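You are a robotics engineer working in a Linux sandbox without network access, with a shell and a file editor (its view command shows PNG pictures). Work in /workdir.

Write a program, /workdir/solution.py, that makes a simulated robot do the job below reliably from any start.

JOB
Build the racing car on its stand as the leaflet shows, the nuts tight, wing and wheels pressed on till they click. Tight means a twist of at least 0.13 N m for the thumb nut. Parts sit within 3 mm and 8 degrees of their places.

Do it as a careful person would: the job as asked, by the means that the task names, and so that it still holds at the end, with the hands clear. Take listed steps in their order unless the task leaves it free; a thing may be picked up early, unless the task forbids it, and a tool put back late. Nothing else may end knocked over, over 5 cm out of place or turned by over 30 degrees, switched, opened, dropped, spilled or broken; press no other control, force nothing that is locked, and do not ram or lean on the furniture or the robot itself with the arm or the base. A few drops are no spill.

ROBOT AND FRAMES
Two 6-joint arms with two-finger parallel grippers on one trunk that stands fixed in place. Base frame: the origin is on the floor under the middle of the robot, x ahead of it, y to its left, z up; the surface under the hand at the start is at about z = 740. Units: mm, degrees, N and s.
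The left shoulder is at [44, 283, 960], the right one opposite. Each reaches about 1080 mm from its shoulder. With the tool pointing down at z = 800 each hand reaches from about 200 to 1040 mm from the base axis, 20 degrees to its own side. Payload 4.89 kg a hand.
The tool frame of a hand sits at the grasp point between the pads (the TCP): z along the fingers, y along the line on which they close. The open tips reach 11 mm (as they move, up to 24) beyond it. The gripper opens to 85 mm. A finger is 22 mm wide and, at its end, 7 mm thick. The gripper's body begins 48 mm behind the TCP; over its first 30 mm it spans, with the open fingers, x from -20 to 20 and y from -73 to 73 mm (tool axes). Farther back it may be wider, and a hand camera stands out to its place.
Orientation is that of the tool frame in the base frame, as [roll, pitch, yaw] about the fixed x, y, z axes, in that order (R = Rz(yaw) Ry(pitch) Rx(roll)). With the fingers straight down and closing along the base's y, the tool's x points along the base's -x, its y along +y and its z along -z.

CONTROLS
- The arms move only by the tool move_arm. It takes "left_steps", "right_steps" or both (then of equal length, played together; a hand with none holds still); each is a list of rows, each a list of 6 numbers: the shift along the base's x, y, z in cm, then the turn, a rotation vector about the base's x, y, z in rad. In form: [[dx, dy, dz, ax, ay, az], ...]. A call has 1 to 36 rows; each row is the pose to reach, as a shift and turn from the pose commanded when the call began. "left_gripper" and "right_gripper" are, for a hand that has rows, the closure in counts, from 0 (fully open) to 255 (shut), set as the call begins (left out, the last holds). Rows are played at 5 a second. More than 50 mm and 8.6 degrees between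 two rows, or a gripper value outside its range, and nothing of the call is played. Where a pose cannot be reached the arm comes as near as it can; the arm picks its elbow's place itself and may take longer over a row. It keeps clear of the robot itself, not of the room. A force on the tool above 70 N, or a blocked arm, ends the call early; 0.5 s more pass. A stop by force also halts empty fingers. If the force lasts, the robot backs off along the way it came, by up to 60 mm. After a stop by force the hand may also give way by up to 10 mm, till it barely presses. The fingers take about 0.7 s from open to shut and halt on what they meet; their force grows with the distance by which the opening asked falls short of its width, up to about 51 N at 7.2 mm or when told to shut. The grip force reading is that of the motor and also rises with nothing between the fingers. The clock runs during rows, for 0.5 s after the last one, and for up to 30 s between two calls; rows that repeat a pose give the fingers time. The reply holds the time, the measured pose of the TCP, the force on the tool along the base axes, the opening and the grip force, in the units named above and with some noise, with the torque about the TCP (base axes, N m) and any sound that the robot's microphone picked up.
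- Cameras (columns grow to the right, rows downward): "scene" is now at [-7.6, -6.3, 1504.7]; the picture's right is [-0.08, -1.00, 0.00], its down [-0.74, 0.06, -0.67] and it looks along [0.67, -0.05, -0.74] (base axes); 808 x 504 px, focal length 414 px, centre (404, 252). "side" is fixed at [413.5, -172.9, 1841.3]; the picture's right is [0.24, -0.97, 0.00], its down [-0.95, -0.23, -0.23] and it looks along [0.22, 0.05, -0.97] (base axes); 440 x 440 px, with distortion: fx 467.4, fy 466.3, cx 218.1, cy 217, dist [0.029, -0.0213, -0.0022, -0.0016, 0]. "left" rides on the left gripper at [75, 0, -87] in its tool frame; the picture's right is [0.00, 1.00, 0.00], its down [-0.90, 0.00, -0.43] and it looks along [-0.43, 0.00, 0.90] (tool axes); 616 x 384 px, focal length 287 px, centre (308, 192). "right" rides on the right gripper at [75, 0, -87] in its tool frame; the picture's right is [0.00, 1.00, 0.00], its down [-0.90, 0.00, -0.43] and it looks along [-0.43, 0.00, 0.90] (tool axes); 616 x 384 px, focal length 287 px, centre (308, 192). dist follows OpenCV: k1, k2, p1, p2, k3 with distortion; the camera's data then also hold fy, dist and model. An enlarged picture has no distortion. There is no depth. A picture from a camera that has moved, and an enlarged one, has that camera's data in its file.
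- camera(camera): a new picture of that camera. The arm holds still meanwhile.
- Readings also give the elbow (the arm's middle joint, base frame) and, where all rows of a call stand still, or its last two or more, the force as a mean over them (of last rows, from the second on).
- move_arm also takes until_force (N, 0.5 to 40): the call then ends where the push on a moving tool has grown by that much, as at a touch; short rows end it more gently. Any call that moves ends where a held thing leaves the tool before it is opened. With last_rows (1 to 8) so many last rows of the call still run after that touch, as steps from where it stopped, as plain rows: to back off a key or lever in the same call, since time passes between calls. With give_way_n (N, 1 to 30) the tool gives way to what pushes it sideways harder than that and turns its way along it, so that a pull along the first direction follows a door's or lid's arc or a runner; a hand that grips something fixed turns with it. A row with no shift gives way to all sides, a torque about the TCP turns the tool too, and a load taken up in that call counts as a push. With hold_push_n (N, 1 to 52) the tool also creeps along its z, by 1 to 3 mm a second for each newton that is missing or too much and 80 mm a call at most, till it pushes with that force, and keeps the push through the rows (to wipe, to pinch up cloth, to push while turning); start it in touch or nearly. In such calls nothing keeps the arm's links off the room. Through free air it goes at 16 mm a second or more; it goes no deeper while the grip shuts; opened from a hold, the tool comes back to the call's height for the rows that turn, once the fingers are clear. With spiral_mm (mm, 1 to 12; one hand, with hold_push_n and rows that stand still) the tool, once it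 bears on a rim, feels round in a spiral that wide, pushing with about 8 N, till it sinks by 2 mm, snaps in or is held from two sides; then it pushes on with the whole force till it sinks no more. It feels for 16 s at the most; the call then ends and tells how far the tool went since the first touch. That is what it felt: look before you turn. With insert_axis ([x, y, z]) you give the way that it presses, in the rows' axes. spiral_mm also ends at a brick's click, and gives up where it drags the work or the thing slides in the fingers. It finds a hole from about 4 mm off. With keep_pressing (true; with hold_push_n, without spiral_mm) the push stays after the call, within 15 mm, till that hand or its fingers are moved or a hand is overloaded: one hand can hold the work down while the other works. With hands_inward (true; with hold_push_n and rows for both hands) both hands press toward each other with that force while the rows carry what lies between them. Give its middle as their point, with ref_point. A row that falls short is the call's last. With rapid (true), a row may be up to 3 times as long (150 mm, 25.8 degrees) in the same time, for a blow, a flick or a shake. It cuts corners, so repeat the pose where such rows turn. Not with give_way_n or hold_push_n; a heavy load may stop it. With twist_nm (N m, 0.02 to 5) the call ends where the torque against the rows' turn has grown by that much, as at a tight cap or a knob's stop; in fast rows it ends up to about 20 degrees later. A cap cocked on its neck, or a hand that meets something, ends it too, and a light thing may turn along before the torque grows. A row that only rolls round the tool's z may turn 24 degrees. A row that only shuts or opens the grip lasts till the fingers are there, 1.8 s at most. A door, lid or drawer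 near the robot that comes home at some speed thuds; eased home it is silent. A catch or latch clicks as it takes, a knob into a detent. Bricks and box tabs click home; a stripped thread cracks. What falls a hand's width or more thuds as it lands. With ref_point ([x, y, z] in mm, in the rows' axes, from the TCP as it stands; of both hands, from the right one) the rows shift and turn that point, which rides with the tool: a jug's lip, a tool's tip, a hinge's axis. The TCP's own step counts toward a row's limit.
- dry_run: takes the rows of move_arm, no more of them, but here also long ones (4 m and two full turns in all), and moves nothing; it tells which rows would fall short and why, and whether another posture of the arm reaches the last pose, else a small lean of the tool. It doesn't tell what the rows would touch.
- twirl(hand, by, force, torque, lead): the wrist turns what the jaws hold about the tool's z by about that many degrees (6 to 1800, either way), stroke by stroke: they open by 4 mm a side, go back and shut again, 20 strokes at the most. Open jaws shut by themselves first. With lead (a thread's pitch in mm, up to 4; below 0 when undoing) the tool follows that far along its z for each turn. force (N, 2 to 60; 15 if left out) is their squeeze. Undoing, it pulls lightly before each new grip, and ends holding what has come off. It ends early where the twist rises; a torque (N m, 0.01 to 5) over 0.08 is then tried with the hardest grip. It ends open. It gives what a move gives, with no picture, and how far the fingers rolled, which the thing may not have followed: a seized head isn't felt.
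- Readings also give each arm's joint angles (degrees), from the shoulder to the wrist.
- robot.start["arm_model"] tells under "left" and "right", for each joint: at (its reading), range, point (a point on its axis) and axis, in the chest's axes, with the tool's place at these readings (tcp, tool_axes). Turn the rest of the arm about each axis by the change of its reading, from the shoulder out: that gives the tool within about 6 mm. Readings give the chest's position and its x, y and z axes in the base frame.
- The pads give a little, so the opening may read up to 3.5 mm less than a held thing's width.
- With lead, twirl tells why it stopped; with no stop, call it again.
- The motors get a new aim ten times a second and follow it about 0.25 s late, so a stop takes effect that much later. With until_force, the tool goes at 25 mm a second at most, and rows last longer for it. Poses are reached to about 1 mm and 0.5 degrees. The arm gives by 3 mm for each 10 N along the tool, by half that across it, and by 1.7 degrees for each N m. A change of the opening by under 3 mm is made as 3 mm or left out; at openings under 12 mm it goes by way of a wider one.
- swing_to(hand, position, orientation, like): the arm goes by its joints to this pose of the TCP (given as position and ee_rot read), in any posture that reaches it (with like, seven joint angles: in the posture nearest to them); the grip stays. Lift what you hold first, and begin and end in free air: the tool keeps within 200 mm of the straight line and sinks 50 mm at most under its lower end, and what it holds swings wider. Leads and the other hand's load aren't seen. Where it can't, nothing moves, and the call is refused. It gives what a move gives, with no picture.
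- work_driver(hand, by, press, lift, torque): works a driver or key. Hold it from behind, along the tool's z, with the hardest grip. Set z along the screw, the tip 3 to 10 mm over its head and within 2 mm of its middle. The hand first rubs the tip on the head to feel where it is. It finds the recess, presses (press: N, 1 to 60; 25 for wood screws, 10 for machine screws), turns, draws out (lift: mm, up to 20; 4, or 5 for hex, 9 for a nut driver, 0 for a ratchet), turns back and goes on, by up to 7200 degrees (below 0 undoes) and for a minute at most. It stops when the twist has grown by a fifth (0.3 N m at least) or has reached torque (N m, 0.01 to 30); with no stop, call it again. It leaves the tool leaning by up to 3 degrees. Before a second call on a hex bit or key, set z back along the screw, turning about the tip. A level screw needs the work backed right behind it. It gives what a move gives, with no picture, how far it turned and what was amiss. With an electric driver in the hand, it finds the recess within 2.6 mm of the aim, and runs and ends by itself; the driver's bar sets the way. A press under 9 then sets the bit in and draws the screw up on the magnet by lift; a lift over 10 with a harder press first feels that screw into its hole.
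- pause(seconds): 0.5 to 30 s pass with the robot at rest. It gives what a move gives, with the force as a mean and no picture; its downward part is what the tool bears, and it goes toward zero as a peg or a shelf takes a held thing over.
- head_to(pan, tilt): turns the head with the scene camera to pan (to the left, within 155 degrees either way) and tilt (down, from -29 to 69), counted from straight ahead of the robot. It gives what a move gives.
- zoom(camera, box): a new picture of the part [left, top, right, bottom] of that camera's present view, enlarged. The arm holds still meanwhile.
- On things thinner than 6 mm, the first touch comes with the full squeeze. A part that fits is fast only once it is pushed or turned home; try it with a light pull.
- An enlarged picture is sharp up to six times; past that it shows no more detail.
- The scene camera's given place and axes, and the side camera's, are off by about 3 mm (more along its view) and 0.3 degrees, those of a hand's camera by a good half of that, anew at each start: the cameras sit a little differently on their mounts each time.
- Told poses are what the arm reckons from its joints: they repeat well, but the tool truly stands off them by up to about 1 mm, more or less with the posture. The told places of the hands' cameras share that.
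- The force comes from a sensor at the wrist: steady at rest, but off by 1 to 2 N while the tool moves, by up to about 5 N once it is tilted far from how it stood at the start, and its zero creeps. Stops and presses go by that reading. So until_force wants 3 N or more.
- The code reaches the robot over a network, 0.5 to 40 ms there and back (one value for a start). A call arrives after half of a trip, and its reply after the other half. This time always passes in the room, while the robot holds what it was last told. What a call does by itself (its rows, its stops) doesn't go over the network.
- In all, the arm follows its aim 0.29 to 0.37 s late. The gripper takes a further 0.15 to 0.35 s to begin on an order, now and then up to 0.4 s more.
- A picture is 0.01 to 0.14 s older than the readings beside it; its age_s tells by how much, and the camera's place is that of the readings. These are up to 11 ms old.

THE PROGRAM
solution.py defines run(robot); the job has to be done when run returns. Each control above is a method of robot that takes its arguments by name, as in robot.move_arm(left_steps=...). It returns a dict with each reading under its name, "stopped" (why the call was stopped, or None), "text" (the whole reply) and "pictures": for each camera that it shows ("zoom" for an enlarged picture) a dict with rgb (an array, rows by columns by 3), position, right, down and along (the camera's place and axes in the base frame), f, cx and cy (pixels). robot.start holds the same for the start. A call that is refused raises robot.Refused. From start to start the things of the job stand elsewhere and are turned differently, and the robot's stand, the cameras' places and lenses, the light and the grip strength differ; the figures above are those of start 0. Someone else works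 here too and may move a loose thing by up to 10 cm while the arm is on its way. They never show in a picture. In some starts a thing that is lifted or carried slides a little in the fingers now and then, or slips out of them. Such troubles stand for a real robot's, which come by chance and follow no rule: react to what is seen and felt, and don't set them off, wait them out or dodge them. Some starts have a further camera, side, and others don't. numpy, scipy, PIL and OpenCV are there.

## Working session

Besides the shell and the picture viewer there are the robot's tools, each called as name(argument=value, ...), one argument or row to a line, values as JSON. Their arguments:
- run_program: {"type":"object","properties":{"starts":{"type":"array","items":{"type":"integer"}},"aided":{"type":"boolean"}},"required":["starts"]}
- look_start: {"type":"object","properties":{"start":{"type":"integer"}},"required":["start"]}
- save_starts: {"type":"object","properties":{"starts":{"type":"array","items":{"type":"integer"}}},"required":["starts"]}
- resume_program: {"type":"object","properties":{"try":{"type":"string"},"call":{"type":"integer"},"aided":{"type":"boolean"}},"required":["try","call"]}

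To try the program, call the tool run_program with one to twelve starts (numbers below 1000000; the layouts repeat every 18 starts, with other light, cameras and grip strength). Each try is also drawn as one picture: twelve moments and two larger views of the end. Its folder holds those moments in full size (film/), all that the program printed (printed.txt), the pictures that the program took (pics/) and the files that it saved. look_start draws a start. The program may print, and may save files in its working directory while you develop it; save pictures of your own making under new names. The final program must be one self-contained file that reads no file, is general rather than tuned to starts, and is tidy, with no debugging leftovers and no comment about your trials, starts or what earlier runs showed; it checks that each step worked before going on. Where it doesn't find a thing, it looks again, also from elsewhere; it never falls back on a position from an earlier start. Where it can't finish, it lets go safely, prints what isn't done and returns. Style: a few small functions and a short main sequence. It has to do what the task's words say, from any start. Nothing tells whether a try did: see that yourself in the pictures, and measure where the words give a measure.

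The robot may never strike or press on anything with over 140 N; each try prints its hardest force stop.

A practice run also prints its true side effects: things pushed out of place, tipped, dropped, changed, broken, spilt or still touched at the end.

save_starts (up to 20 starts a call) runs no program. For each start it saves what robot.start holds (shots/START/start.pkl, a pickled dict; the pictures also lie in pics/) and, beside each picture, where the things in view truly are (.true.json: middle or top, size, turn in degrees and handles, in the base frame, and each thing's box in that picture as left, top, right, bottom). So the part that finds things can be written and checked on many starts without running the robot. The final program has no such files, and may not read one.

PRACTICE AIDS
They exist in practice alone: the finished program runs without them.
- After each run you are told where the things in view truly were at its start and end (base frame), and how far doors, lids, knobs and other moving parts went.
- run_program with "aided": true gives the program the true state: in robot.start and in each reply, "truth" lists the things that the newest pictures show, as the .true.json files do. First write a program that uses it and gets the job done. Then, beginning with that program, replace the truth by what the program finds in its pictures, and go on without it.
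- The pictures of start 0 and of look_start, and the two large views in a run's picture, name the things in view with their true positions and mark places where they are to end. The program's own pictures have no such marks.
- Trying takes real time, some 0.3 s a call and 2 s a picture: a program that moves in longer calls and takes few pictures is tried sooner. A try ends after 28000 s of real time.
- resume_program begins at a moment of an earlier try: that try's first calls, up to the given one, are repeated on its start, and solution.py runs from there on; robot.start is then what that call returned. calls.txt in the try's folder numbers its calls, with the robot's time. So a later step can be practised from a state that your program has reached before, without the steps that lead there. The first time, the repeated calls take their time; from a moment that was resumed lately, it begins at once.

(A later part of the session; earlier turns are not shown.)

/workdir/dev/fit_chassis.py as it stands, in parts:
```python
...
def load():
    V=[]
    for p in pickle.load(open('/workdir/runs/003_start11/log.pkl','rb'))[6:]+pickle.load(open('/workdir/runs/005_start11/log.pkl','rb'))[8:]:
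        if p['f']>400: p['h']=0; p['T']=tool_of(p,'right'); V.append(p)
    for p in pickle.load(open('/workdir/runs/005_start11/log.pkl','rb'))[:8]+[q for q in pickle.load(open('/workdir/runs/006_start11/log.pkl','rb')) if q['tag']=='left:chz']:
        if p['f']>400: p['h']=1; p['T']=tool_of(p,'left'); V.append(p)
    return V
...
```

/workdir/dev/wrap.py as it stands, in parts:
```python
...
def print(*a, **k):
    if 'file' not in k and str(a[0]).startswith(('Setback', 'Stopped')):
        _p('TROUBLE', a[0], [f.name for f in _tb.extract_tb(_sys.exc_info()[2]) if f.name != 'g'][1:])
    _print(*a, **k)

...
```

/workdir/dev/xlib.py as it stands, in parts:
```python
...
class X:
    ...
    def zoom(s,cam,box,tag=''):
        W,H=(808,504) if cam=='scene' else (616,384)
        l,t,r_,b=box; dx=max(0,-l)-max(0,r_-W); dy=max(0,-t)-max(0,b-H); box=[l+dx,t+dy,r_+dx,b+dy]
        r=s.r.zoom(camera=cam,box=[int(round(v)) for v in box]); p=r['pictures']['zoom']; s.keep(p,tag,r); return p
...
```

```bash
cd /workdir
F='spot\|confirm.*True\|  car\|  hold\|last look.*True\|picked\|  sq\|STATE'
grep -v "$F" runs/025_start21/log.txt | cut -c1-170; cd dev; python3 - <<'EOF'
import pickle,numpy as np
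L=pickle.load(open('/workdir/runs/025_start21/log.pkl','rb'))
last=None
for n in range(len(L)):
    name,a,r=L[n]
    t=[(t['centre'],t.get('yaw'),t.get('tilt')) for t in r.get('truth') or [] if 'bumper' in t['name']]
    if t and t!=last: print(n,name,r.get('t'),[k for k in a if 'steps' in k or 'grip' in k],t,r.get('heard'),r.get('left_contact_force'),r.get('right_contact_force')); last=t
EOF
```

```text
[32 44s] car [617.1 -38.9 740.9   0.1] leaflet y 103.0 [array([-0.07,  0.61,  1.02, -0.03,  0.03, -0.18]), array([ 2.09,  0.38,  0.5 ,  0.1 , -0.03,  0.09])]
[85 126s] plan bumper aside ('right', 0, 0, array([0., 0., 4.]), array([417., -19., 740.,   0.])) 0.5s
[85 126s] plan controller seat ('right', 0, 0, array([0., 0., 7.]), array([645., -64., 784.,   0.])) 0.3s
[101 153s]   left -0.35 [ 0.21 -0.08  0.  ]
[106 157s] SEAT controller True 3 0.74 [-0.  -0.5 -1.1 -0.8  0.9  0. ] true-est [-0.3 -0.8 -0.4] yaw -90.0 tilt 0
[106 157s] plan receiver seat ('right', 0, 0, array([0., 0., 9.]), array([605., -64., 784.,   0.])) 0.2s
[122 181s]   left 0.04 [-0.05  0.06  0.  ]
[127 186s] SEAT receiver True 3 0.69 [-1.1  0.2  1.   0.7  1.  -0.1] true-est [-0.  -0.7  0.2] yaw -90.0 tilt 0
[127 186s] plan servo seat ('right', 0, 0, array([ 0.,  0., 10.]), array([561., -64., 784.,   0.])) 0.3s
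[143 214s]   left 5.86 [0.28 0.6  0.  ]
[149 220s]   left 6.23 [0.36 0.54 0.  ]
[155 226s]   left 6.16 [0.44 0.56 0.  ]
[164 236s]   left 0.41 [-0.89  0.45  0.  ]
[169 240s] SEAT servo True 3 0.73 [ 0.8  0.4  0.9  0.4 -1.7 -0.4] true-est [ 0.2  0.1 -0.3] yaw -90.0 tilt 0
[169 240s] plan motor seat ('right', 0, 0, array([ 0. ,  0. , 15.5]), array([687., -39., 785.,  -0.])) 0.6s
[185 268s]   left 0.26 [-0.22  0.34  0.  ]
[190 272s] SEAT motor True 3 0.76 [-0.1  0.2  0.1  0.2  0.5  0.7] true-est [ 0.  -0.9 -0.4] yaw 91.0 tilt 1
[190 272s] plan battery seat ('left', 0, 0, array([0., 0., 9.]), array([603., -15., 784.,  -0.])) 0.4s
[207 301s]   left -0.26 [-0.6   0.26  0.  ]
[212 306s] SEAT battery True 3 0.79 [-0.1  0.3 -0.4 -0.1  0.1  0.2] true-est [-0.4  0.7 -0.4] yaw -90.0 tilt 0
[212 306s] plan strap seat ('left', 0, 0, array([0. , 0. , 5.5]), array([603., -16., 805.,  -0.])) 0.4s
[227 325s]   left 12.48 [-0.49 -0.91  0.  ]
[228 328s]   left 0.29 [-0.38 -0.93  0.  ]
[233 333s] SEAT strap True 3 0.76 [ 0.1 -0.4 -0.7  0.3 -0.7  0.2] true-est [-0.9 -0.2 -0.7] yaw 90.0 tilt 0
[233 333s] plan thumb nut seat ('left', 0, 0, array([0. , 0. , 3.5]), array([545., -16., 809., -30.])) 0.6s
[249 355s]   left 4.27 [-0.1  -0.53  0.  ]
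[250 406s]    ! twirl ['fingers rolled: 720.0']
[252 459s]    ! twirl ['fingers rolled: 720.0']
[254 512s]    ! twirl ['fingers rolled: 720.0']
[256 525s]    ! twirl ['fingers rolled: 9.0', 'stopped: the twist at the wrist rose to the torque asked for']
[261 529s] SEAT thumb nut True 3 0.65 [-0.2  0.2  1.2  0.  -0.6 -0.1] true-est [ 0.5 -0.1 -0.1] yaw -3.0 tilt 0
[261 529s] plan thumb nut seat ('right', 0, 0, array([0. , 0. , 3.5]), array([662., -16., 809.,  30.])) 0.5s
[278 557s]   left 4.37 [-0.13  0.46  0.  ]
[279 607s]    ! twirl ['fingers rolled: 720.0']
[281 659s]    ! twirl ['fingers rolled: 720.0']
[283 711s]    ! twirl ['fingers rolled: 720.0']
[285 724s]    ! twirl ['fingers rolled: 1.0', 'stopped: the twist at the wrist rose to the torque asked for']
[290 728s] SEAT thumb nut True 3 0.57 [-0.2 -0.1  1.3  0.2 -0.5  0.1] true-est [ 0.2 -0.8 -0.6] yaw 37.0 tilt 0
[290 728s] plan aerial seat ('right', 0, 0, array([ 0.,  0., 95.]), array([685., -76., 784.,  15.])) 1.0s
[306 754s]   left -0.43 [0.02 0.46 0.  ]
[311 758s] SEAT aerial True 3 0.73 [ 0.1  0.2  0.1 -0.  -0.1 -0. ] true-est [ 0.1 -0.6 -1.1] yaw -100.0 tilt 0
[311 758s] plan wing seat ('right', 0, 0, array([0. , 0. , 6.5]), array([740., -39., 831.,   0.])) 0.1s
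[327 782s]   left 9.62 [-0.38  0.55  0.  ]
[333 787s]   left 9.49 [-0.32  0.63  0.  ]
[342 797s]   left 1.63 [ 0.4 -0.7  0. ]
[346 807s]   feel False goal-pose [ 0.35  0.01 -0.25] F [-0.2  0.1  1.1]
[359 823s]    ! move_arm ['heard: snap']
[373 839s] SEAT wing True 3 0.49 [ 0.2 -0.1 -0.6 -0.  -1.5  0.2] true-est [-0.1 -0.7 -0.5] yaw -90.0 tilt 0
[373 839s] plan bumper seat ('right', 0, 0, array([ -0. , -43.5,   9.5]), array([487., -40., 784.,   0.])) 0.2s
[390 867s]   left 22.02 [-0.05  0.61  0.  ]
[399 877s]   left 17.68 [-0.06  0.86  0.  ]
[404 881s] SEAT bumper True 3 0.73 [-0.1  0.2 -0.4 -0.1 -0.4  0.9] true-est [ 0.3 -1.  -1.2] yaw -89.0 tilt 0
[404 881s] plan wheel seat ('right', 0, 0, array([-0., -7., -9.]), array([ 714., -106.,  797.,    0.])) 0.6s
[420 907s]   left 3.4 [ 0.17  0.   -0.67]
[424 917s]   feel False goal-pose [ 0.31  0.32 -0.36] F [0.2 1.3 0.8]
[437 933s]    ! move_arm ['heard: snap']
[452 950s] SEAT wheel True 3 0.58 [-0.1 -0.6 -1.3  0.5 -1.9 -0.1] true-est [-0.1 -2.3 -0.7] yaw 179.0 tilt 90
[452 950s] plan wheel seat ('left', 0, 0, array([-0., -7., -9.]), array([714.,  27., 797., 179.])) 0.5s
[468 976s]   left 12.22 [ 0.05  0.   -1.49]
[477 987s]   left 3.51 [ 0.86  0.   -1.19]
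[481 996s]   feel False goal-pose [ 0.47  0.07 -0.2 ] F [-0.5 -0.8 -0.8]
[494 1012s]    ! move_arm ['heard: snap']
[509 1029s] SEAT wheel True 3 0.52 [ 0.1 -0.9 -1.1  0.5  0.3  0.4] true-est [ 0.   1.9 -0.5] yaw 0.0 tilt 90
[509 1029s] plan wheel seat ('right', 0, 0, array([ 0.,  0., -9.]), array([ 511., -107.,  796.,   -0.])) 0.1s
[526 1059s]   left 3.84 [ 0.15  0.   -0.9 ]
[530 1068s]   feel False goal-pose [ 0.9   0.06 -0.79] F [-0.2  0.2  0.4]
[545 1087s]    ! move_arm ['heard: snap']
[559 1103s] SEAT wheel True 3 0.56 [-0.2 -0.7 -1.1  0.6 -2.6 -0.2] true-est [-0.2 -1.6 -0.8] yaw -180.0 tilt 90
[559 1103s] plan wheel seat ('left', 0, 0, array([ 0.,  0., -9.]), array([ 510.,   27.,  797., -180.])) 0.1s
[576 1130s]   left 4.37 [ 0.16  0.   -0.35]
[580 1139s]   feel True goal-pose [ 0.02  1.47 -0.03] F [-1.1  0.4 -1. ]
[590 1151s]    ! move_arm ['heard: snap']
[603 1166s] SEAT wheel True 3 0.51 [ 0.1 -0.5 -1.8  0.3  2.3  0.1] true-est [ 0.4  1.3 -0.5] yaw 1.0 tilt 90
[618 1194s] END real 1808 cpu 54
0 start 0.0 [] [([676.0, -146.0, 748.0], -119.0, 0)] None [0.0, 0.0, 0.0] [0.0, 0.0, 0.0]
380 move_arm 855.0 ['right_steps', 'right_gripper'] [([676.0, -146.0, 749.0], -120.0, 0)] None [0.1, 0.0, 0.6] [-0.5, 1.0, 0.4]
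381 move_arm 856.4 ['right_steps'] [([675.0, -146.0, 804.0], -120.0, 0)] None [0.2, 0.1, 0.5] [-0.2, 0.8, -0.3]
382 move_arm 859.5 ['right_steps'] [([487.0, -42.0, 827.0], -90.0, 0)] None [-0.2, 0.0, 0.6] [-0.8, 0.9, -0.2]
386 move_arm 862.1 ['right_steps'] [([487.0, -42.0, 818.0], -90.0, 0)] None [-0.2, 0.0, 0.5] [0.0, 0.8, 0.0]
388 move_arm 864.1 ['right_steps'] [([486.0, -42.0, 817.0], -90.0, 0)] None [0.0, -0.2, 0.7] [-0.1, 0.7, 0.0]
389 move_arm 865.2 ['right_steps'] [([487.0, -41.0, 818.0], -90.0, 0)] None [0.0, -0.1, 0.6] [-0.7, 0.3, 0.0]
390 move_arm 867.0 ['right_steps'] [([487.0, -41.0, 814.0], -90.0, 0)] None [0.0, -0.2, 0.8] [-1.1, -0.6, -0.3]
391 move_arm 868.4 ['right_steps'] [([487.0, -41.0, 823.0], -90.0, 0)] None [0.0, -0.2, 0.7] [-0.3, 0.2, -0.2]
395 move_arm 871.0 ['right_steps'] [([486.0, -41.0, 818.0], -90.0, 0)] None [-0.1, -0.2, 0.9] [-0.2, 1.3, -0.1]
396 move_arm 872.0 ['right_steps'] [([486.0, -42.0, 818.0], -90.0, 0)] None [-0.2, 0.0, 0.8] [-0.2, 0.4, 0.3]
397 move_arm 873.1 ['right_steps'] [([487.0, -41.0, 818.0], -90.0, 0)] None [-0.2, 0.1, 0.8] [-0.9, 0.8, 0.1]
398 move_arm 874.1 ['right_steps'] [([486.0, -41.0, 818.0], -90.0, 0)] None [0.0, -0.2, 0.8] [-0.5, 1.3, 0.3]
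399 move_arm 876.9 ['right_steps'] [([486.0, -41.0, 810.0], -90.0, 0)] None [0.0, -0.2, 0.7] [0.0, 1.3, 0.2]
400 move_arm 878.9 ['right_steps', 'right_gripper'] [([488.0, -41.0, 807.0], -90.0, 6)] None [0.2, -0.3, 0.6] [-1.3, -0.1, -0.2]
401 move_arm 880.4 ['right_steps'] [([486.0, -40.0, 791.0], -89.0, 0)] None [-0.1, -0.2, 0.7] [-0.3, 0.2, -0.6]
427 move_arm 921.0 ['right_steps', 'left_steps'] [([486.0, -40.0, 791.0], -91.0, 0)] None [0.0, 2.6, 0.6] [-1.0, -0.7, -0.4]
431 move_arm 925.9 ['right_steps', 'left_steps'] [([486.0, -39.0, 791.0], -92.0, 0)] None [-0.8, 10.3, 2.5] [-1.3, -9.4, -0.1]
441 move_arm 938.1 ['right_steps', 'left_steps'] [([485.0, -39.0, 791.0], -92.0, 0)] None [0.2, 6.8, 0.8] [-1.1, -6.5, 0.3]
443 move_arm 940.5 ['right_steps', 'left_steps'] [([485.0, -39.0, 792.0], -92.0, 0)] None [0.6, 2.5, 0.6] [-1.3, -2.6, -0.4]
445 move_arm 943.0 ['right_steps', 'left_steps'] [([485.0, -39.0, 791.0], -92.0, 0)] None [-0.1, 1.0, 1.0] [-0.5, 0.8, 0.1]
478 move_arm 990.4 ['right_steps', 'right_gripper'] [([485.0, -40.0, 791.0], -91.0, 0)] None [-0.2, -0.5, -0.6] [-1.1, 0.9, -0.8]
479 move_arm 993.6 ['right_steps'] [([485.0, -40.0, 791.0], -92.0, 0)] None [-0.6, -0.6, -0.5] [-0.7, 0.6, -1.3]
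481 move_arm 996.5 ['right_steps'] [([485.0, -40.0, 791.0], -91.0, 0)] None [-0.9, -0.4, -0.7] [-0.5, -0.8, -0.8]
491 move_arm 1008.6 ['left_steps', 'right_steps'] [([485.0, -40.0, 792.0], -91.0, 0)] None [-1.0, 18.1, 0.7] [-2.8, -19.1, 1.5]
492 move_arm 1009.9 ['left_steps', 'right_steps'] [([485.0, -40.0, 791.0], -91.0, 0)] None [0.0, 20.8, 0.8] [-0.8, -21.1, -0.2]
493 move_arm 1011.1 ['left_steps', 'right_steps'] [([485.0, -39.0, 791.0], -91.0, 0)] None [-1.1, 23.5, 0.4] [-1.3, -24.3, -0.2]
494 move_arm 1012.3 ['left_steps', 'right_steps'] [([485.0, -40.0, 791.0], -91.0, 0)] snap [-0.4, 26.4, -0.1] [-1.9, -28.0, -0.2]
497 move_arm 1016.0 ['left_steps', 'right_steps'] [([484.0, -39.0, 792.0], -91.0, 0)] None [0.2, 12.7, 0.3] [0.3, -14.8, -3.7]
498 move_arm 1017.2 ['left_steps', 'right_steps'] [([484.0, -39.0, 791.0], -91.0, 0)] None [0.5, 7.1, -0.1] [-0.2, -9.3, -4.0]
500 move_arm 1019.6 ['left_steps', 'right_steps'] [([484.0, -40.0, 791.0], -91.0, 0)] None [0.2, 2.2, 0.1] [-1.2, -3.8, -1.1]
501 move_arm 1020.8 ['left_steps', 'right_steps'] [([484.0, -39.0, 791.0], -91.0, 0)] None [0.2, -0.6, 0.0] [-1.2, -1.3, -0.5]
532 move_arm 1070.9 ['right_steps', 'left_steps'] [([484.0, -40.0, 791.0], -91.0, 0)] None [-0.6, 1.0, 0.1] [-0.9, 1.1, -0.4]
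547 move_arm 1089.2 ['right_steps', 'left_steps'] [([484.0, -40.0, 792.0], -91.0, 0)] None [0.3, 28.6, -0.9] [-1.9, -28.2, -1.9]
548 move_arm 1090.4 ['right_steps', 'left_steps'] [([483.0, -41.0, 792.0], -91.0, 0)] None [1.2, 13.1, -2.9] [-1.5, -12.5, -0.2]
549 move_arm 1091.7 ['right_steps', 'left_steps'] [([483.0, -44.0, 795.0], -90.0, 0)] None [0.4, 5.1, -1.2] [-1.3, -6.5, -1.5]
550 move_arm 1092.9 ['right_steps', 'left_steps'] [([486.0, -48.0, 796.0], -90.0, 0)] None [0.2, 3.8, 0.7] [-0.5, -2.7, -0.7]
576 move_arm 1129.7 ['left_steps'] [([486.0, -49.0, 796.0], -89.0, 0)] None [0.2, 1.8, -2.9] [-0.7, 0.9, 0.2]
580 move_arm 1139.2 ['right_steps'] [([486.0, -48.0, 796.0], -89.0, 0)] None [0.2, -0.2, -1.2] [-1.1, 0.4, -1.0]
582 move_arm 1141.7 ['left_steps', 'right_steps'] [([486.0, -48.0, 796.0], -90.0, 0)] None [0.3, 0.2, -0.6] [-1.5, -1.7, -1.0]
590 move_arm 1151.4 ['left_steps', 'right_steps'] [([486.0, -47.0, 796.0], -90.0, 0)] snap [-1.1, 19.2, 0.0] [-1.3, -18.4, -0.4]
592 move_arm 1153.8 ['left_steps', 'right_steps'] [([486.0, -48.0, 796.0], -90.0, 0)] None [0.9, 16.4, -0.6] [-0.4, -15.9, -3.2]
593 move_arm 1155.1 ['left_steps', 'right_steps'] [([486.0, -47.0, 796.0], -90.0, 0)] None [1.3, 7.3, -1.7] [-2.0, -9.7, -2.9]
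595 move_arm 1157.5 ['left_steps', 'right_steps'] [([487.0, -47.0, 796.0], -90.0, 0)] None [-1.4, 3.4, -1.7] [-1.8, -3.9, -1.2]
596 move_arm 1159.0 ['left_steps', 'right_steps'] [([487.0, -48.0, 796.0], -90.0, 0)] None [0.1, -0.6, -2.4] [-0.6, -2.0, -1.3]
609 move_arm 1180.6 ['right_steps', 'right_gripper'] [([486.0, -47.0, 796.0], -90.0, 0)] None [-0.5, -0.2, 0.0] [0.3, 0.8, 0.1]
611 move_arm 1183.9 ['right_steps'] [([492.0, -46.0, 796.0], -90.0, 0)] None [-0.5, -0.2, 0.1] [-3.8, -1.3, 0.3]
613 move_arm 1186.9 ['right_steps', 'right_gripper'] [([492.0, -47.0, 796.0], -90.0, 0)] None [-0.5, -0.3, -0.1] [-0.7, 1.0, 0.2]
```

```bash
cd /workdir && cat > solution.py <<'EOF'
import pickle, numpy as np, cv2
def run(robot):
    L=pickle.load(open('/workdir/runs/023_start9/log.pkl','rb'))
    last=[None]
    def show(tag,r):
        t=[(t['centre'],t.get('yaw'),t.get('tilt')) for t in r.get('truth') or [] if 'bumper' in t['name']]
        print(tag,r.get('t'),t,r.get('heard') or '',r.get('left_contact_force'),r.get('right_contact_force'),r.get('right_opening'),r.get('stopped') or '')
        return t and abs(t[0][0][1]-8)>2
    for cycle in range(8):
        for n in (510,511):
            if show((cycle,n),robot.move_arm(**L[n][1])): break
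        else:
            for n in (511,510):
                a={k:(-np.array(v)).tolist() for k,v in L[n][1].items()}
                r=robot.move_arm(**a)
            if not show((cycle,'back'),r): continue
        break
    for k in range(3): show('pause',robot.pause(seconds=1))
    robot.zoom(camera='scene',box=[330,190,490,290])
EOF
```

```text
(no output)
```

resume_program(
  try="023_start9",
  call=509,
  aided=true,
)

```text
start 9: the program ran to its end; ended at 1143 s after 36 calls; force stops 0; side effects: rc chassis is still touched; rc wheel1 is still touched; picture: runs/026_start9/film.png
truly, at the start (base frame, mm): car battery middle [634.0, 350.0, 751.0], turned -84.0 degrees; finned controller middle [666.0, -203.0, 751.0], turned 9.0 degrees; small receiver middle [722.0, -176.0, 749.0], turned -61.0 degrees; steering servo middle [559.0, -96.0, 757.0], turned 177.0 degrees; car motor middle [570.0, -3.0, 753.0], turned -84.0 degrees; battery strap middle [775.0, 267.0, 747.0], turned -154.0 degrees; front bumper middle [577.0, -286.0, 748.0], turned -22.0 degrees; aerial tube middle [699.0, -279.0, 808.0], turned -77.0 degrees; racing wheel middle [586.0, 262.0, 776.0], turned -1.0 degrees; racing wheel middle [586.0, 194.0, 776.0], turned 180.0 degrees; racing wheel middle [670.0, 261.0, 776.0], turned -1.0 degrees; racing wheel middle [670.0, 193.0, 776.0], turned 180.0 degrees; thumb nut middle [649.0, -76.0, 746.0], turned -154.0 degrees; thumb nut middle [845.0, -260.0, 746.0], turned -74.0 degrees; rear wing middle [767.0, -83.0, 750.0], turned -24.0 degrees; wheel board middle [627.0, 228.0, 746.0], turned -91.0 degrees
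truly, at the end (base frame, mm): car battery middle [705.0, 34.0, 794.0], turned -89.0 degrees; finned controller middle [747.0, -15.0, 795.0], turned 91.0 degrees; small receiver middle [707.0, -15.0, 793.0], turned -89.0 degrees; steering servo middle [660.0, -16.0, 800.0], turned -89.0 degrees; car motor middle [789.0, 11.0, 798.0], turned -90.0 degrees; battery strap middle [704.0, 34.0, 812.0], turned -89.0 degrees; front bumper middle [591.0, 9.0, 792.0], turned 91.0 degrees; aerial tube middle [788.0, -26.0, 843.0], turned -59.0 degrees; racing wheel middle [818.0, 80.0, 796.0], turned 1.0 degrees; racing wheel middle [620.0, -60.0, 796.0], turned -178.0 degrees; racing wheel middle [671.0, 261.0, 776.0], turned 0.0 degrees; racing wheel middle [820.0, -57.0, 796.0], turned -179.0 degrees; thumb nut middle [645.0, 33.0, 815.0], turned -82.0 degrees; thumb nut middle [763.0, 35.0, 815.0], turned -58.0 degrees; rear wing middle [849.0, 12.0, 840.0], turned -89.0 degrees; car chassis middle [715.0, 10.0, 811.0], turned -89.0 degrees
) 1098.2 [([591.0, 8.0, 792.0], 90.0, 0)]  [0.9, 14.5, -4.2] [0.1, -14.5, 0.6] 56.1 
(0, 511) 1099.5 [([591.0, 8.0, 792.0], 90.0, 0)]  [0.1, 7.8, -3.7] [0.7, -8.3, 0.0] 56.1 
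(0, 'back') 1102.1 [([591.0, 8.0, 791.0], 91.0, 0)]  [-0.7, 27.3, -2.4] [-0.2, -26.9, 0.5] 56.1 
(1, 510) 1103.4 [([591.0, 8.0, 792.0], 91.0, 0)]  [0.0, 13.5, -3.5] [0.7, -13.8, -0.2] 56.1 
(1, 511) 1104.7 [([591.0, 8.0, 792.0], 91.0, 0)]  [-0.3, 7.4, -3.0] [0.7, -8.1, 0.2] 56.1 
(1, 'back') 1107.3 [([591.0, 8.0, 792.0], 91.0, 0)]  [-0.3, 27.5, -2.4] [0.2, -26.3, -0.2] 56.1 
(2, 510) 1108.6 [([591.0, 8.0, 792.0], 91.0, 0)]  [0.0, 13.7, -4.2] [0.2, -14.1, 1.0] 56.1 
(2, 511) 1109.9 [([591.0, 8.0, 792.0], 91.0, 0)]  [0.0, 7.0, -3.4] [0.7, -8.4, 0.4] 56.1 
(2, 'back') 1112.5 [([591.0, 8.0, 792.0], 91.0, 0)]  [-0.4, 27.3, -2.3] [0.1, -26.3, -0.5] 56.1 
(3, 510) 1113.8 [([591.0, 8.0, 792.0], 91.0, 0)]  [2.4, 13.2, -4.6] [0.2, -14.1, 0.3] 56.1 
(3, 511) 1115.2 [([591.0, 8.0, 792.0], 91.0, 0)]  [-0.3, 7.2, -3.2] [0.5, -7.9, 0.2] 56.1 
(3, 'back') 1117.8 [([591.0, 8.0, 792.0], 91.0, 0)]  [-0.5, 27.6, -1.7] [0.3, -26.3, -0.2] 56.1 
(4, 510) 1119.1 [([591.0, 8.0, 793.0], 91.0, 0)]  [-0.8, 12.9, -3.5] [0.6, -13.6, 0.2] 56.1 
(4, 511) 1120.4 [([591.0, 8.0, 792.0], 91.0, 0)]  [-0.8, 7.1, -2.8] [0.7, -7.5, 0.5] 56.1 
(4, 'back') 1123.0 [([591.0, 8.0, 792.0], 91.0, 0)]  [-0.5, 24.4, -2.4] [0.1, -25.9, -0.5] 56.1 
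(5, 510) 1124.3 [([591.0, 8.0, 792.0], 91.0, 0)]  [2.3, 13.0, -4.1] [0.7, -13.7, 0.2] 56.1 
(5, 511) 1125.6 [([591.0, 8.0, 792.0], 91.0, 0)]  [0.3, 7.3, -3.4] [0.7, -7.1, 0.5] 56.1 
(5, 'back') 1128.2 [([591.0, 9.0, 792.0], 91.0, 0)]  [-0.4, 27.0, -2.1] [0.3, -26.1, 0.0] 56.1 
(6, 510) 1129.5 [([591.0, 9.0, 792.0], 91.0, 0)]  [2.4, 12.4, -4.7] [0.1, -13.7, 1.2] 56.1 
(6, 511) 1130.8 [([591.0, 9.0, 792.0], 91.0, 0)]  [-0.4, 6.6, -3.4] [0.9, -7.5, 0.1] 56.1 
(6, 'back') 1133.4 [([591.0, 9.0, 792.0], 91.0, 0)]  [0.4, 27.4, -3.3] [0.1, -25.8, 0.0] 56.1 
(7, 510) 1134.7 [([591.0, 9.0, 792.0], 91.0, 0)]  [2.4, 13.2, -4.6] [0.5, -13.1, 0.5] 56.1 
(7, 511) 1136.0 [([591.0, 8.0, 792.0], 91.0, 0)]  [0.4, 6.8, -3.2] [0.7, -7.0, 0.4] 56.1 
(7, 'back') 1138.7 [([591.0, 9.0, 792.0], 91.0, 0)]  [-0.7, 27.1, -1.4] [0.2, -25.4, -0.1] 56.1 
pause 1140.2 [([591.0, 9.0, 792.0], 91.0, 0)]  [-0.7, 27.1, -2.5] [0.0, -25.6, 0.2] 56.1 
pause 1141.7 [([591.0, 9.0, 792.0], 91.0, 0)]  [-1.2, 27.1, -1.9] [0.4, -25.6, -0.2] 56.1 
pause 1143.2 [([591.0, 9.0, 792.0], 91.0, 0)]  [-0.7, 26.8, -2.3] [-0.1, -26.4, 0.3] 56.1
```

```bash
cd /workdir && grep -H 'last look.*False\|no longer' runs/*/log.txt | cut -c1-170; F='spot\|confirm.*True\|  car\|  hold\|last look.*True\|picked\|  sq\|STATE'
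echo; grep -v "$F" runs/025_start25/log.txt | cut -c1-150; cd dev; python3 - <<'EOF'
import pickle,numpy as np
L=pickle.load(open('/workdir/runs/025_start25/log.pkl','rb'))
last=None
for n in range(500,len(L)):
    name,a,r=L[n]
    t=[(t['centre'],t.get('yaw'),t.get('tilt')) for t in r.get('truth') or [] if 'bumper' in t['name']]
    if t and t!=last or r.get('heard'): print(n,r.get('t'),t,r.get('heard'),r.get('left_contact_force'),r.get('right_contact_force')); last=t
EOF
```

```text
runs/013_start3/log.txt:[230 353s] last look thumb nut False 0.35 [1.4 1.3] true-est [-1.8 -0.8 -0.5] yaw 44.0 tilt 0
runs/013_start3/log.txt:[230 353s] RECOVER the thumb nut is no longer where it was ['fit', 'fetch', '<genexpr>', 'set_aside', 'pick']
runs/013_start3/log.txt:[290 452s] last look thumb nut False 0.39 [0.7 0.8] true-est [-1.8 -0.8 -0.5] yaw 38.0 tilt 0
runs/013_start3/log.txt:[290 452s] RECOVER the thumb nut is no longer where it was ['fit', 'fetch', '<genexpr>', 'set_aside', 'pick']
runs/014_start3/log.txt:[368 553s] last look thumb nut False 0.28 [1.9 1.6] true-est [-2.5 -0.3 -0.5] yaw 12.0 tilt 0
runs/014_start3/log.txt:[368 553s] RECOVER the thumb nut is no longer where it was ['fit', 'fetch', 'pick']
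runs/017_start9/log.txt:[389 932s] last look wheel False 0.04 [2.5 4.3] true-est [ 1.7 59.3 -1. ] yaw -130.0 tilt 33
runs/017_start9/log.txt:[389 932s] RECOVER the wheel is no longer where it was ['fit', 'fetch', 'pick']
runs/017_start9/log.txt:[426 1003s] last look wheel False 0.39 [2.7 5.2] true-est [-7.8 -0.8  0.3] yaw 1.0 tilt 90
runs/017_start9/log.txt:[426 1003s] RECOVER the wheel is no longer where it was ['fit', 'fetch', 'pick']
runs/017_start9/log.txt:[486 1092s] last look wheel False 0.18 [3.6 2.6] true-est [15.3 -7.1  0. ] yaw -176.0 tilt 90
runs/017_start9/log.txt:[486 1092s] RECOVER the wheel is no longer where it was ['fit', 'fetch', 'pick']
runs/017_start9/log.txt:[492 1100s] last look wheel False 0.01 [2.  4.3] true-est [18.3 -6.6 -2. ] yaw -125.0 tilt 30
runs/017_start9/log.txt:[492 1100s] RECOVER the wheel is no longer where it was ['fit', 'fetch', 'pick']
runs/017_start9/log.txt:[514 1142s] last look wheel False 0.62 [6.2 0.4] true-est [ 5.2 -1.8  0.3] yaw 0.0 tilt 90
runs/017_start9/log.txt:[514 1142s] RECOVER the wheel is no longer where it was ['fit', 'fetch', 'pick']
runs/021_start9/log.txt:[509 1100s] last look wheel False 0.39 [0.3 0.6] true-est [-0.8  1.2  2.3] yaw 99.0 tilt 77
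runs/021_start9/log.txt:[509 1100s] RECOVER the wheel is no longer where it was ['fit', 'fetch', 'pick']
runs/021_start9/log.txt:[542 1153s] last look wheel False 0.39 [2.2 5. ] true-est [6.2 0.2 0.3] yaw -180.0 tilt 90
runs/021_start9/log.txt:[542 1153s] RECOVER the wheel is no longer where it was ['fit', 'fetch', 'pick']

[32 46s] car [667.4 -89.5 740.2   0.1] leaflet y 44.0 [array([-0.94,  0.16,  1.45, -0.13,  0.05, -0.01]), array([-1.69,  1.56, -0.6 , -0.09, -0.  ,  0
[85 132s] plan controller aside ('right', 0, 0, array([-7. ,  0. ,  9.5]), array([ 487., -150.,  740.,   45.])) 0.5s
[86 132s] plan bumper aside ('right', 15, 15, array([-0. , -1.6,  7.2]), array([ 467., -130.,  740.,   45.])) 2.0s
[86 132s] plan controller seat ('right', 0, 0, array([-7. ,  0. ,  9.5]), array([ 695., -114.,  783.,    0.])) 0.5s
[101 159s]   left -0.1 [-0.29  0.09  0.  ]
[106 164s] SEAT controller True 3 0.72 [-0.1 -0.3 -1.2 -1.4  0.9 -0.3] true-est [-0.9 -0.6  0.7] yaw 90.0 tilt 0
[106 164s] plan receiver seat ('right', 0, 0, array([0., 0., 9.]), array([ 655., -114.,  783.,   -0.])) 0.2s
[119 185s]   left 0.11 [-0.25 -0.22  0.  ]
[124 189s] SEAT receiver True 3 0.72 [-1.4 -0.2  1.6  0.   1.6  0.2] true-est [-0.7 -0.3  0.7] yaw -90.0 tilt 0
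[124 189s] plan servo seat ('right', 0, 0, array([ 0.,  0., 10.]), array([ 611., -115.,  783.,   -0.])) 0.3s
[137 210s]   left -0.17 [-0.11  0.42  0.  ]
[142 215s] SEAT servo True 3 0.71 [-1.2 -0.3  1.   0.2  0.5 -0.1] true-est [-0.7 -1.2  0.3] yaw -90.0 tilt 0
[142 215s] plan motor seat ('right', 0, 0, array([ 0. ,  0. , 15.5]), array([737., -90., 785.,   0.])) 0.7s
[158 241s]   left 9.59 [-0.03  0.46  0.  ]
[167 251s]   left 10.19 [-0.72  0.55  0.  ]
[176 262s]   left 0.21 [-0.13  0.03  0.  ]
[181 267s] SEAT motor True 3 0.76 [-0.2 -0.3 -0.  -0.   0.6 -0.1] true-est [ 0.2 -0.8  0.7] yaw 90.0 tilt 1
[181 267s] plan battery seat ('right', 0, 0, array([0., 0., 9.]), array([653., -66., 783.,   0.])) 0.5s
[197 294s]   left -0.03 [ 0.01 -0.4   0.  ]
[202 299s] SEAT battery True 3 0.78 [-0.1 -0.2  0.3 -0.1  0.6  0.1] true-est [ 0.1 -0.3 -0.3] yaw -90.0 tilt 0
[202 299s] plan strap seat ('left', 0, 0, array([0. , 0. , 5.5]), array([653., -66., 805.,   0.])) 0.4s
[219 332s]   left 0.29 [ 0.25 -0.43  0.  ]
[224 336s] SEAT strap True 3 0.77 [ 0.9 -0.1 -1.   0.5 -0.7 -0.1] true-est [-0.   0.5 -0.3] yaw -90.0 tilt 0
[224 336s] plan thumb nut seat ('right', 0, 0, array([0. , 0. , 3.5]), array([594., -67., 808.,  15.])) 0.5s
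[241 365s]   left 4.47 [ 0.15 -0.34  0.  ]
[242 418s]    ! twirl ['fingers rolled: 720.0']
[244 472s]    ! twirl ['fingers rolled: 720.0']
[246 526s]    ! twirl ['fingers rolled: 720.0']
[248 541s]    ! twirl ['fingers rolled: 13.0', 'stopped: the twist at the wrist rose to the torque asked for']
[253 545s] SEAT thumb nut True 3 0.59 [-0.1  0.2  1.2  0.1 -0.4 -0.4] true-est [-0.2 -0.1  0.3] yaw 126.0 tilt 0
[253 545s] plan thumb nut seat ('right', 0, 0, array([0. , 0. , 3.5]), array([713., -65., 808.,  15.])) 0.4s
[269 569s]   left 7.33 [0.47 0.1  0.  ]
[278 579s]   left 4.91 [-0.12 -0.24  0.  ]
[279 631s]    ! twirl ['fingers rolled: 720.0']
[281 686s]    ! twirl ['fingers rolled: 720.0']
[283 739s]    ! twirl ['fingers rolled: 720.0']
[285 754s]    ! twirl ['fingers rolled: 1.0', 'stopped: the twist at the wrist rose to the torque asked for']
[290 758s] SEAT thumb nut True 3 0.56 [-0.1  0.1  1.2  0.1 -0.7 -0.1] true-est [-0.1 -0.2  0.1] yaw -78.0 tilt 0
[290 758s] plan aerial seat ('right', 0, 0, array([ 0.,  0., 95.]), array([ 737., -125.,  783.,   16.])) 1.0s
[304 784s]   left 0.76 [-0.03  0.63  0.  ]
[309 788s] SEAT aerial True 3 0.71 [-0.   0.1  0.3 -0.5 -0.1  0.1] true-est [ 0.1 -0.1 -0.4] yaw -74.0 tilt 0
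[309 788s] plan wing seat ('right', 0, 0, array([0. , 0. , 6.5]), array([791., -88., 830.,   1.])) 0.1s
[325 812s]   left 9.27 [-0.3  -0.41  0.  ]
[334 822s]   left 9.25 [ 0.38 -0.32  0.  ]
[343 831s]   left 9.59 [ 0.2  -0.84  0.  ]
[352 841s]   left 9.43 [-0.62  0.13  0.  ]
[361 852s]   left 1.69 [ 0.28 -0.43  0.  ]
[365 862s]   feel False goal-pose [ 0.4   0.57 -0.14] F [0.1 0.8 0.5]
[377 878s]    ! move_arm ['heard: snap']
[391 895s] SEAT wing True 3 0.50 [-0.1 -0.  -0.4  0.1 -1.1  0.1] true-est [-1.  -0.6  0.4] yaw -90.0 tilt 0
[391 895s] plan bumper seat None 1.5s
[394 905s] plan bumper aside ('right', 15, 15, array([-0. , -1.6,  7.2]), array([ 487., -150.,  740.,   45.])) 2.0s
[406 928s]   feel True goal-pose [-0.03  0.55 -1.78] F [-1.3 -0.4  1. ]
[411 936s] plan bumper seat ('right', 0, 0, array([ -0. , -43.5,   9.5]), array([539., -90., 783.,   0.])) 0.2s
[424 960s]   left 15.95 [-0.2  -0.02  0.  ]
[429 965s] SEAT bumper True 3 0.74 [ 0.4  0.8 -0.4  0.  -0.2 -0.3] true-est [ 0.8 -0.1 -0.6] yaw 90.0 tilt 0
[429 965s] plan wheel seat ('right', 0, 0, array([-0., -7., -9.]), array([ 770., -156.,  796.,    1.])) 0.6s
[445 992s]   left 3.73 [ 0.43  0.   -0.34]
[449 1002s]   feel False goal-pose [ 0.42 -0.23 -0.83] F [-0.1  1.1  0.1]
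[459 1016s]    ! move_arm ['heard: snap']
[474 1034s] SEAT wheel True 3 0.58 [-0.2 -0.5 -1.6  0.7 -1.6 -0.1] true-est [-0.3 -2.  -0.5] yaw -180.0 tilt 90
[474 1034s] plan wheel seat ('left', 0, 0, array([-0., -7., -9.]), array([ 768.,  -21.,  797., -180.])) 0.5s
[491 1063s]   left 11.29 [-1.03  0.   -0.24]
[500 1073s]   left 12.93 [-0.17  0.   -0.67]
[509 1083s]   left 12.52 [ 0.17  0.   -0.79]
[518 1093s]   left 12.53 [-0.67  0.   -1.37]
[527 1103s]   left 14.26 [-1.28  0.    0.02]
[533 1109s]   left 13.71 [-0.63  0.   -0.68]
[541 1118s]   left 13.94 [-1.48  0.   -0.75]
[550 1128s]   left 13.78 [-0.39  0.   -0.07]
[556 1134s]   left 13.04 [-0.26  0.   -1.26]
[565 1144s]   left 14.14 [-1.63  0.   -0.64]
[571 1150s]   left 13.06 [ 0.12  0.   -0.29]
[580 1160s]   left 13.02 [-0.68  0.   -1.18]
[589 1170s]   left 13.74 [-1.28  0.    0.05]
[598 1181s]   left 4.34 [ 0.2   0.   -0.89]
[602 1191s]   feel False goal-pose [0.41 0.63 0.54] F [-0.4 -2.8  0.7]
[614 1207s]    ! move_arm ['heard: snap']
[628 1224s] SEAT wheel True 3 0.54 [ 0.2 -0.5 -1.8  0.7  2.1  0.3] true-est [ 0.3  2.3 -0.6] yaw 0.0 tilt 90
[628 1224s] plan wheel seat ('right', 0, 0, array([ 0.,  0., -9.]), array([ 567., -158.,  796.,   -0.])) 0.2s
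[645 1256s]   left 4.33 [ 0.03  0.   -0.58]
[649 1266s]   feel False goal-pose [ 0.82 -0.81 -0.41] F [-0.4  0.6  0.9]
[660 1281s]    ! move_arm ['heard: snap']
[674 1298s] SEAT wheel True 3 0.56 [-0.2 -0.6 -1.2  0.6 -2.8 -0.2] true-est [-0.  -1.9 -0.2] yaw 180.0 tilt 90
[674 1298s] plan wheel seat ('left', 0, 0, array([ 0.,  0., -9.]), array([567., -22., 797., 180.])) 0.1s
[691 1326s]   left 3.94 [-0.03  0.   -0.57]
[695 1336s]   feel False goal-pose [-0.25  0.47  1.01] F [-0.5 -1.2  1. ]
[708 1353s]    ! move_arm ['heard: snap']
[722 1370s] SEAT wheel True 3 0.50 [ 0.2 -0.5 -1.9  0.5  2.2  0.2] true-est [ 0.5  1.9 -0.6] yaw 0.0 tilt 90
[727 1383s] END real 2027 cpu 66
500 1073.4 [([541.0, -89.0, 791.0], 89.0, 0)] None [0.3, 1.0, -0.6] [-0.7, -0.8, -0.2]
604 1194.1 [([541.0, -89.0, 791.0], 90.0, 0)] None [0.1, 1.0, -0.9] [0.1, -3.5, 0.5]
607 1198.0 [([542.0, -89.0, 791.0], 90.0, 0)] None [-0.8, 6.3, -0.1] [-1.4, -7.2, 0.3]
614 1207.3 [([542.0, -89.0, 791.0], 90.0, 0)] snap [-0.7, 24.5, 0.2] [0.4, -25.6, 0.2]
617 1211.3 [([541.0, -90.0, 791.0], 90.0, 0)] None [1.1, 13.6, -1.7] [-1.4, -14.8, -1.2]
620 1215.3 [([541.0, -89.0, 791.0], 90.0, 0)] None [-1.1, 3.2, -0.2] [-1.0, -5.2, 0.8]
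621 1216.6 [([540.0, -90.0, 791.0], 90.0, 0)] None [2.7, 1.0, -0.3] [-1.7, -1.8, 0.5]
623 1219.9 [([540.0, -89.0, 791.0], 90.0, 0)] None [0.4, 0.2, -0.3] [-0.9, -1.3, 1.1]
645 1255.9 [([540.0, -89.0, 792.0], 90.0, 0)] None [0.1, 0.2, -0.1] [-1.5, -2.9, -1.6]
650 1267.5 [([540.0, -90.0, 791.0], 90.0, 0)] None [-0.9, 1.4, 0.6] [0.1, -1.4, 0.2]
660 1280.7 [([540.0, -90.0, 791.0], 90.0, 0)] snap [-1.6, 23.8, 3.7] [0.2, -21.6, -0.1]
662 1283.4 [([540.0, -90.0, 792.0], 90.0, 0)] None [-0.6, 21.2, -0.8] [0.3, -20.3, -0.4]
663 1284.7 [([540.0, -90.0, 791.0], 90.0, 0)] None [2.3, 10.3, -1.9] [-2.6, -11.4, 1.6]
664 1286.0 [([540.0, -90.0, 792.0], 90.0, 0)] None [0.5, 5.1, -1.1] [-0.4, -4.5, -0.5]
665 1287.4 [([540.0, -89.0, 792.0], 90.0, 0)] None [0.8, 4.1, 0.0] [-1.5, -4.1, 0.3]
666 1288.7 [([540.0, -90.0, 791.0], 90.0, 0)] None [-0.3, 2.3, 0.6] [-0.8, -2.1, 0.4]
691 1326.1 [([539.0, -91.0, 791.0], 90.0, 0)] None [0.1, 0.9, -0.6] [-0.5, -0.5, 0.9]
696 1337.3 [([539.0, -90.0, 791.0], 90.0, 0)] None [0.6, 1.4, -0.5] [0.1, -2.2, 0.8]
708 1353.2 [([539.0, -89.0, 791.0], 90.0, 0)] snap [-1.1, 27.9, 0.5] [0.2, -29.6, 1.1]
709 1354.5 [([539.0, -90.0, 791.0], 90.0, 0)] None [0.4, 30.2, -0.1] [0.2, -30.4, 1.0]
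711 1357.1 [([539.0, -89.0, 792.0], 90.0, 0)] None [1.1, 12.4, -1.2] [-0.1, -14.3, -1.2]
712 1358.5 [([538.0, -89.0, 792.0], 90.0, 0)] None [-1.3, 7.9, -0.3] [0.8, -9.2, -1.9]
714 1361.1 [([539.0, -90.0, 791.0], 90.0, 0)] None [-2.1, 4.3, 0.6] [0.5, -5.1, 0.6]
715 1362.4 [([539.0, -90.0, 792.0], 90.0, 0)] None [0.0, 0.4, -2.4] [-0.4, -2.2, 0.3]
717 1365.7 [([539.0, -90.0, 791.0], 90.0, 0)] None [0.3, 0.4, -0.2] [-0.3, -0.6, 0.4]
```

```bash
cd /workdir && cat > dev/jumps.py <<'EOF'
"""jumps.py RUN..: things whose truth jumps while no hand is near"""
import pickle,numpy as np,sys,glob
for run in sys.argv[1:]:
  for f in sorted(glob.glob(f'/workdir/runs/{run}*/log.pkl')):
    L=pickle.load(open(f,'rb')); last={}; hands=None; print(f)
    for n,(name,a,r) in enumerate(L):
        prev=hands
        if r.get('left_position') is not None: hands=np.array([r['left_position'],r['right_position']])
        now={}
        for t in r.get('truth') or []: now.setdefault(t['name'],[]).append(np.array(t['centre']))
        for k,v in now.items():
            if k in last and len(v)==len(last[k][0]) and prev is not None and last[k][1]==n-1:
                for c in v:
                    d=[np.linalg.norm(c-o) for o in last[k][0]]; o=last[k][0][int(np.argmin(d))]
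                    if min(d)>3.5 and min(np.linalg.norm(prev-o,axis=1).min(),np.linalg.norm(hands-c,axis=1).min())>48 and 'wheel' not in k and 'nut' not in k and (o[2]<770 or 'bumper' in k) and 'aerial' not in k:
                        print('  ',n,r.get('t'),k,o,'->',c,'hands',np.linalg.norm(prev-o,axis=1).round(),np.linalg.norm(hands-o,axis=1).round(),[x for x in a if 'steps' in x or 'grip' in x],r.get('heard') or '')
            last[k]=(v,n)
EOF
python3 dev/jumps.py 013 014 015 016 025; grep -H 'RECOVER\|TROUBLE' runs/01[3-6]*/log.txt | cut -c1-170
```

```text
/workdir/runs/013_start3/log.pkl
   200 302.9 steering servo [ 524. -124.  750.] -> [ 528. -127.  748.] hands [743. 130.] [743. 543.] ['right_steps'] 
/workdir/runs/014_start3/log.pkl
/workdir/runs/014_start9/log.pkl
/workdir/runs/015_start3/log.pkl
/workdir/runs/015_start9/log.pkl
/workdir/runs/016_start3/log.pkl
/workdir/runs/016_start9/log.pkl
   587 1325.3 front bumper [557. -90. 748.] -> [ 537. -147.  748.] hands [722.  75.] [722.  19.] ['right_steps'] 
/workdir/runs/025_start18/log.pkl
   41 76.7 propeller duct [ 645. -492.  754.] -> [ 765. -492.  754.] hands [1097.  246.] [1097.  236.] ['right_steps', 'right_gripper'] 
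/workdir/runs/025_start21/log.pkl
   381 856.4 front bumper [ 676. -146.  749.] -> [ 675. -146.  804.] hands [802.  49.] [802.  91.] ['right_steps'] 
   382 859.5 front bumper [ 675. -146.  804.] -> [487. -42. 827.] hands [779.  49.] [779. 204.] ['right_steps'] 
   386 862.1 front bumper [487. -42. 827.] -> [487. -42. 818.] hands [631.  49.] [631.  44.] ['right_steps'] 
   390 867.0 front bumper [487. -41. 818.] -> [487. -41. 814.] hands [634.  49.] [634.  47.] ['right_steps'] 
   391 868.4 front bumper [487. -41. 814.] -> [487. -41. 823.] hands [636.  49.] [636.  54.] ['right_steps'] 
   395 871.0 front bumper [487. -41. 823.] -> [486. -41. 818.] hands [632.  49.] [632.  46.] ['right_steps'] 
   399 876.9 front bumper [486. -41. 818.] -> [486. -41. 810.] hands [634.  48.] [634.  45.] ['right_steps'] 
   400 878.9 front bumper [486. -41. 810.] -> [488. -41. 807.] hands [637.  49.] [637.  49.] ['right_steps', 'right_gripper'] 
   401 880.4 front bumper [488. -41. 807.] -> [486. -40. 791.] hands [639.  50.] [639.  93.] ['right_steps'] 
   549 1091.7 front bumper [483. -41. 792.] -> [483. -44. 795.] hands [96. 75.] [95. 75.] ['right_steps', 'left_steps'] 
   550 1092.9 front bumper [483. -44. 795.] -> [486. -48. 796.] hands [97. 72.] [98. 71.] ['right_steps', 'left_steps'] 
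   611 1183.9 front bumper [486. -47. 796.] -> [492. -46. 796.] hands [650. 122.] [650. 128.] ['right_steps'] 
/workdir/runs/025_start25/log.pkl
   418 948.9 front bumper [ 487. -150.  749.] -> [ 487. -150.  804.] hands [762.  50.] [762.  91.] ['right_steps'] 
   419 954.5 front bumper [ 487. -150.  804.] -> [539. -91. 826.] hands [738.  50.] [738.  73.] ['right_steps'] 
   423 957.3 front bumper [539. -91. 826.] -> [539. -92. 818.] hands [684.  50.] [684.  47.] ['right_steps'] 
   424 960.0 front bumper [539. -92. 818.] -> [538. -92. 808.] hands [688.  50.] [688.  45.] ['right_steps'] 
   425 962.1 front bumper [538. -92. 808.] -> [542. -91. 791.] hands [692.  50.] [692.  50.] ['right_steps', 'right_gripper'] 
/workdir/runs/025_start31/log.pkl
   128 213.6 propeller duct [ 595. -458.  754.] -> [ 595. -342.  754.] hands [1055.  403.] [1055.  257.] ['right_steps', 'right_gripper'] 
runs/013_start3/log.txt:[199 300s] RECOVER the servo slipped out of the fingers ['fit', 'insert', 'travel', 'follow', 'check_load']
runs/013_start3/log.txt:[230 353s] RECOVER the thumb nut is no longer where it was ['fit', 'fetch', '<genexpr>', 'set_aside', 'pick']
runs/013_start3/log.txt:[290 452s] RECOVER the thumb nut is no longer where it was ['fit', 'fetch', '<genexpr>', 'set_aside', 'pick']
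runs/013_start3/log.txt:[361 566s] RECOVER the servo cannot be got at ['fit', 'fetch']
runs/013_start3/log.txt:[429 679s] RECOVER the servo cannot be got at ['fit', 'fetch']
runs/014_start3/log.txt:[207 301s] RECOVER the motor does not go in ['fit', 'insert']
runs/014_start3/log.txt:[286 463s] RECOVER the thumb nut slipped out of the fingers ['fit', 'screw_down', 'move', 'follow', 'check_load']
runs/014_start3/log.txt:[356 537s] RECOVER the thumb nut does not go in ['fit', 'insert']
runs/014_start3/log.txt:[368 553s] RECOVER the thumb nut is no longer where it was ['fit', 'fetch', 'pick']
runs/014_start3/log.txt:[413 626s] RECOVER a thumb nut cannot be found ['fit', 'fetch', 'search']
runs/014_start3/log.txt:[455 696s] RECOVER a thumb nut cannot be found ['fit', 'fetch', 'search']
runs/014_start9/log.txt:[211 378s] RECOVER the thumb nut slipped out of the fingers ['fit', 'screw_down', 'move', 'follow', 'check_load']
runs/014_start9/log.txt:[254 427s] RECOVER the right arm did not arrive ['fit', 'insert', 'move', 'follow']
runs/015_start3/log.txt:[152 219s] RECOVER the motor slipped out of the fingers ['fit', 'fetch', 'pick', 'draw_back', 'move', 'follow', 'check_load']
runs/015_start3/log.txt:[332 786s] RECOVER the wing does not click ['fit', 'press_home']
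runs/015_start9/log.txt:[297 770s] RECOVER the left arm did not arrive ['fit', 'press_home', 'brace', 'travel', 'follow']
runs/015_start9/log.txt:[315 805s] RECOVER the left arm finds no free way ['fit', 'insert', 'travel', 'route']
runs/015_start9/log.txt:[330 827s] RECOVER the left arm finds no free way ['fit', 'insert', 'travel', 'route']
runs/015_start9/log.txt:[345 852s] RECOVER the left arm finds no free way ['fit', 'insert', 'travel', 'route']
runs/015_start9/log.txt:[360 876s] RECOVER the left arm finds no free way ['fit', 'insert', 'travel', 'route']
runs/016_start3/log.txt:[340 778s] RECOVER the aerial slipped out of the fingers ['fit', 'fetch', 'pick', 'draw_back', 'move', 'follow', 'check_load']
runs/016_start3/log.txt:[380 841s] RECOVER a aerial cannot be found ['fit', 'fetch', 'search']
runs/016_start3/log.txt:[419 902s] RECOVER a aerial cannot be found ['fit', 'fetch', 'search']
runs/016_start3/log.txt:[458 963s] RECOVER a aerial cannot be found ['fit', 'fetch', 'search']
runs/016_start3/log.txt:[497 1024s] RECOVER a aerial cannot be found ['fit', 'fetch', 'search']
runs/016_start9/log.txt:[420 986s] RECOVER the bumper cannot be got at ['fit', 'fetch']
runs/016_start9/log.txt:[484 1115s] RECOVER the bumper cannot be got at ['fit', 'fetch']
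runs/016_start9/log.txt:[548 1245s] RECOVER the bumper cannot be got at ['fit', 'fetch']
runs/016_start9/log.txt:[589 1330s] RECOVER the fingers missed the bumper ['fit', 'fetch', '<genexpr>', 'set_aside', 'pick']
runs/016_start9/log.txt:[665 1476s] RECOVER the bumper cannot be got at ['fit', 'fetch']
```

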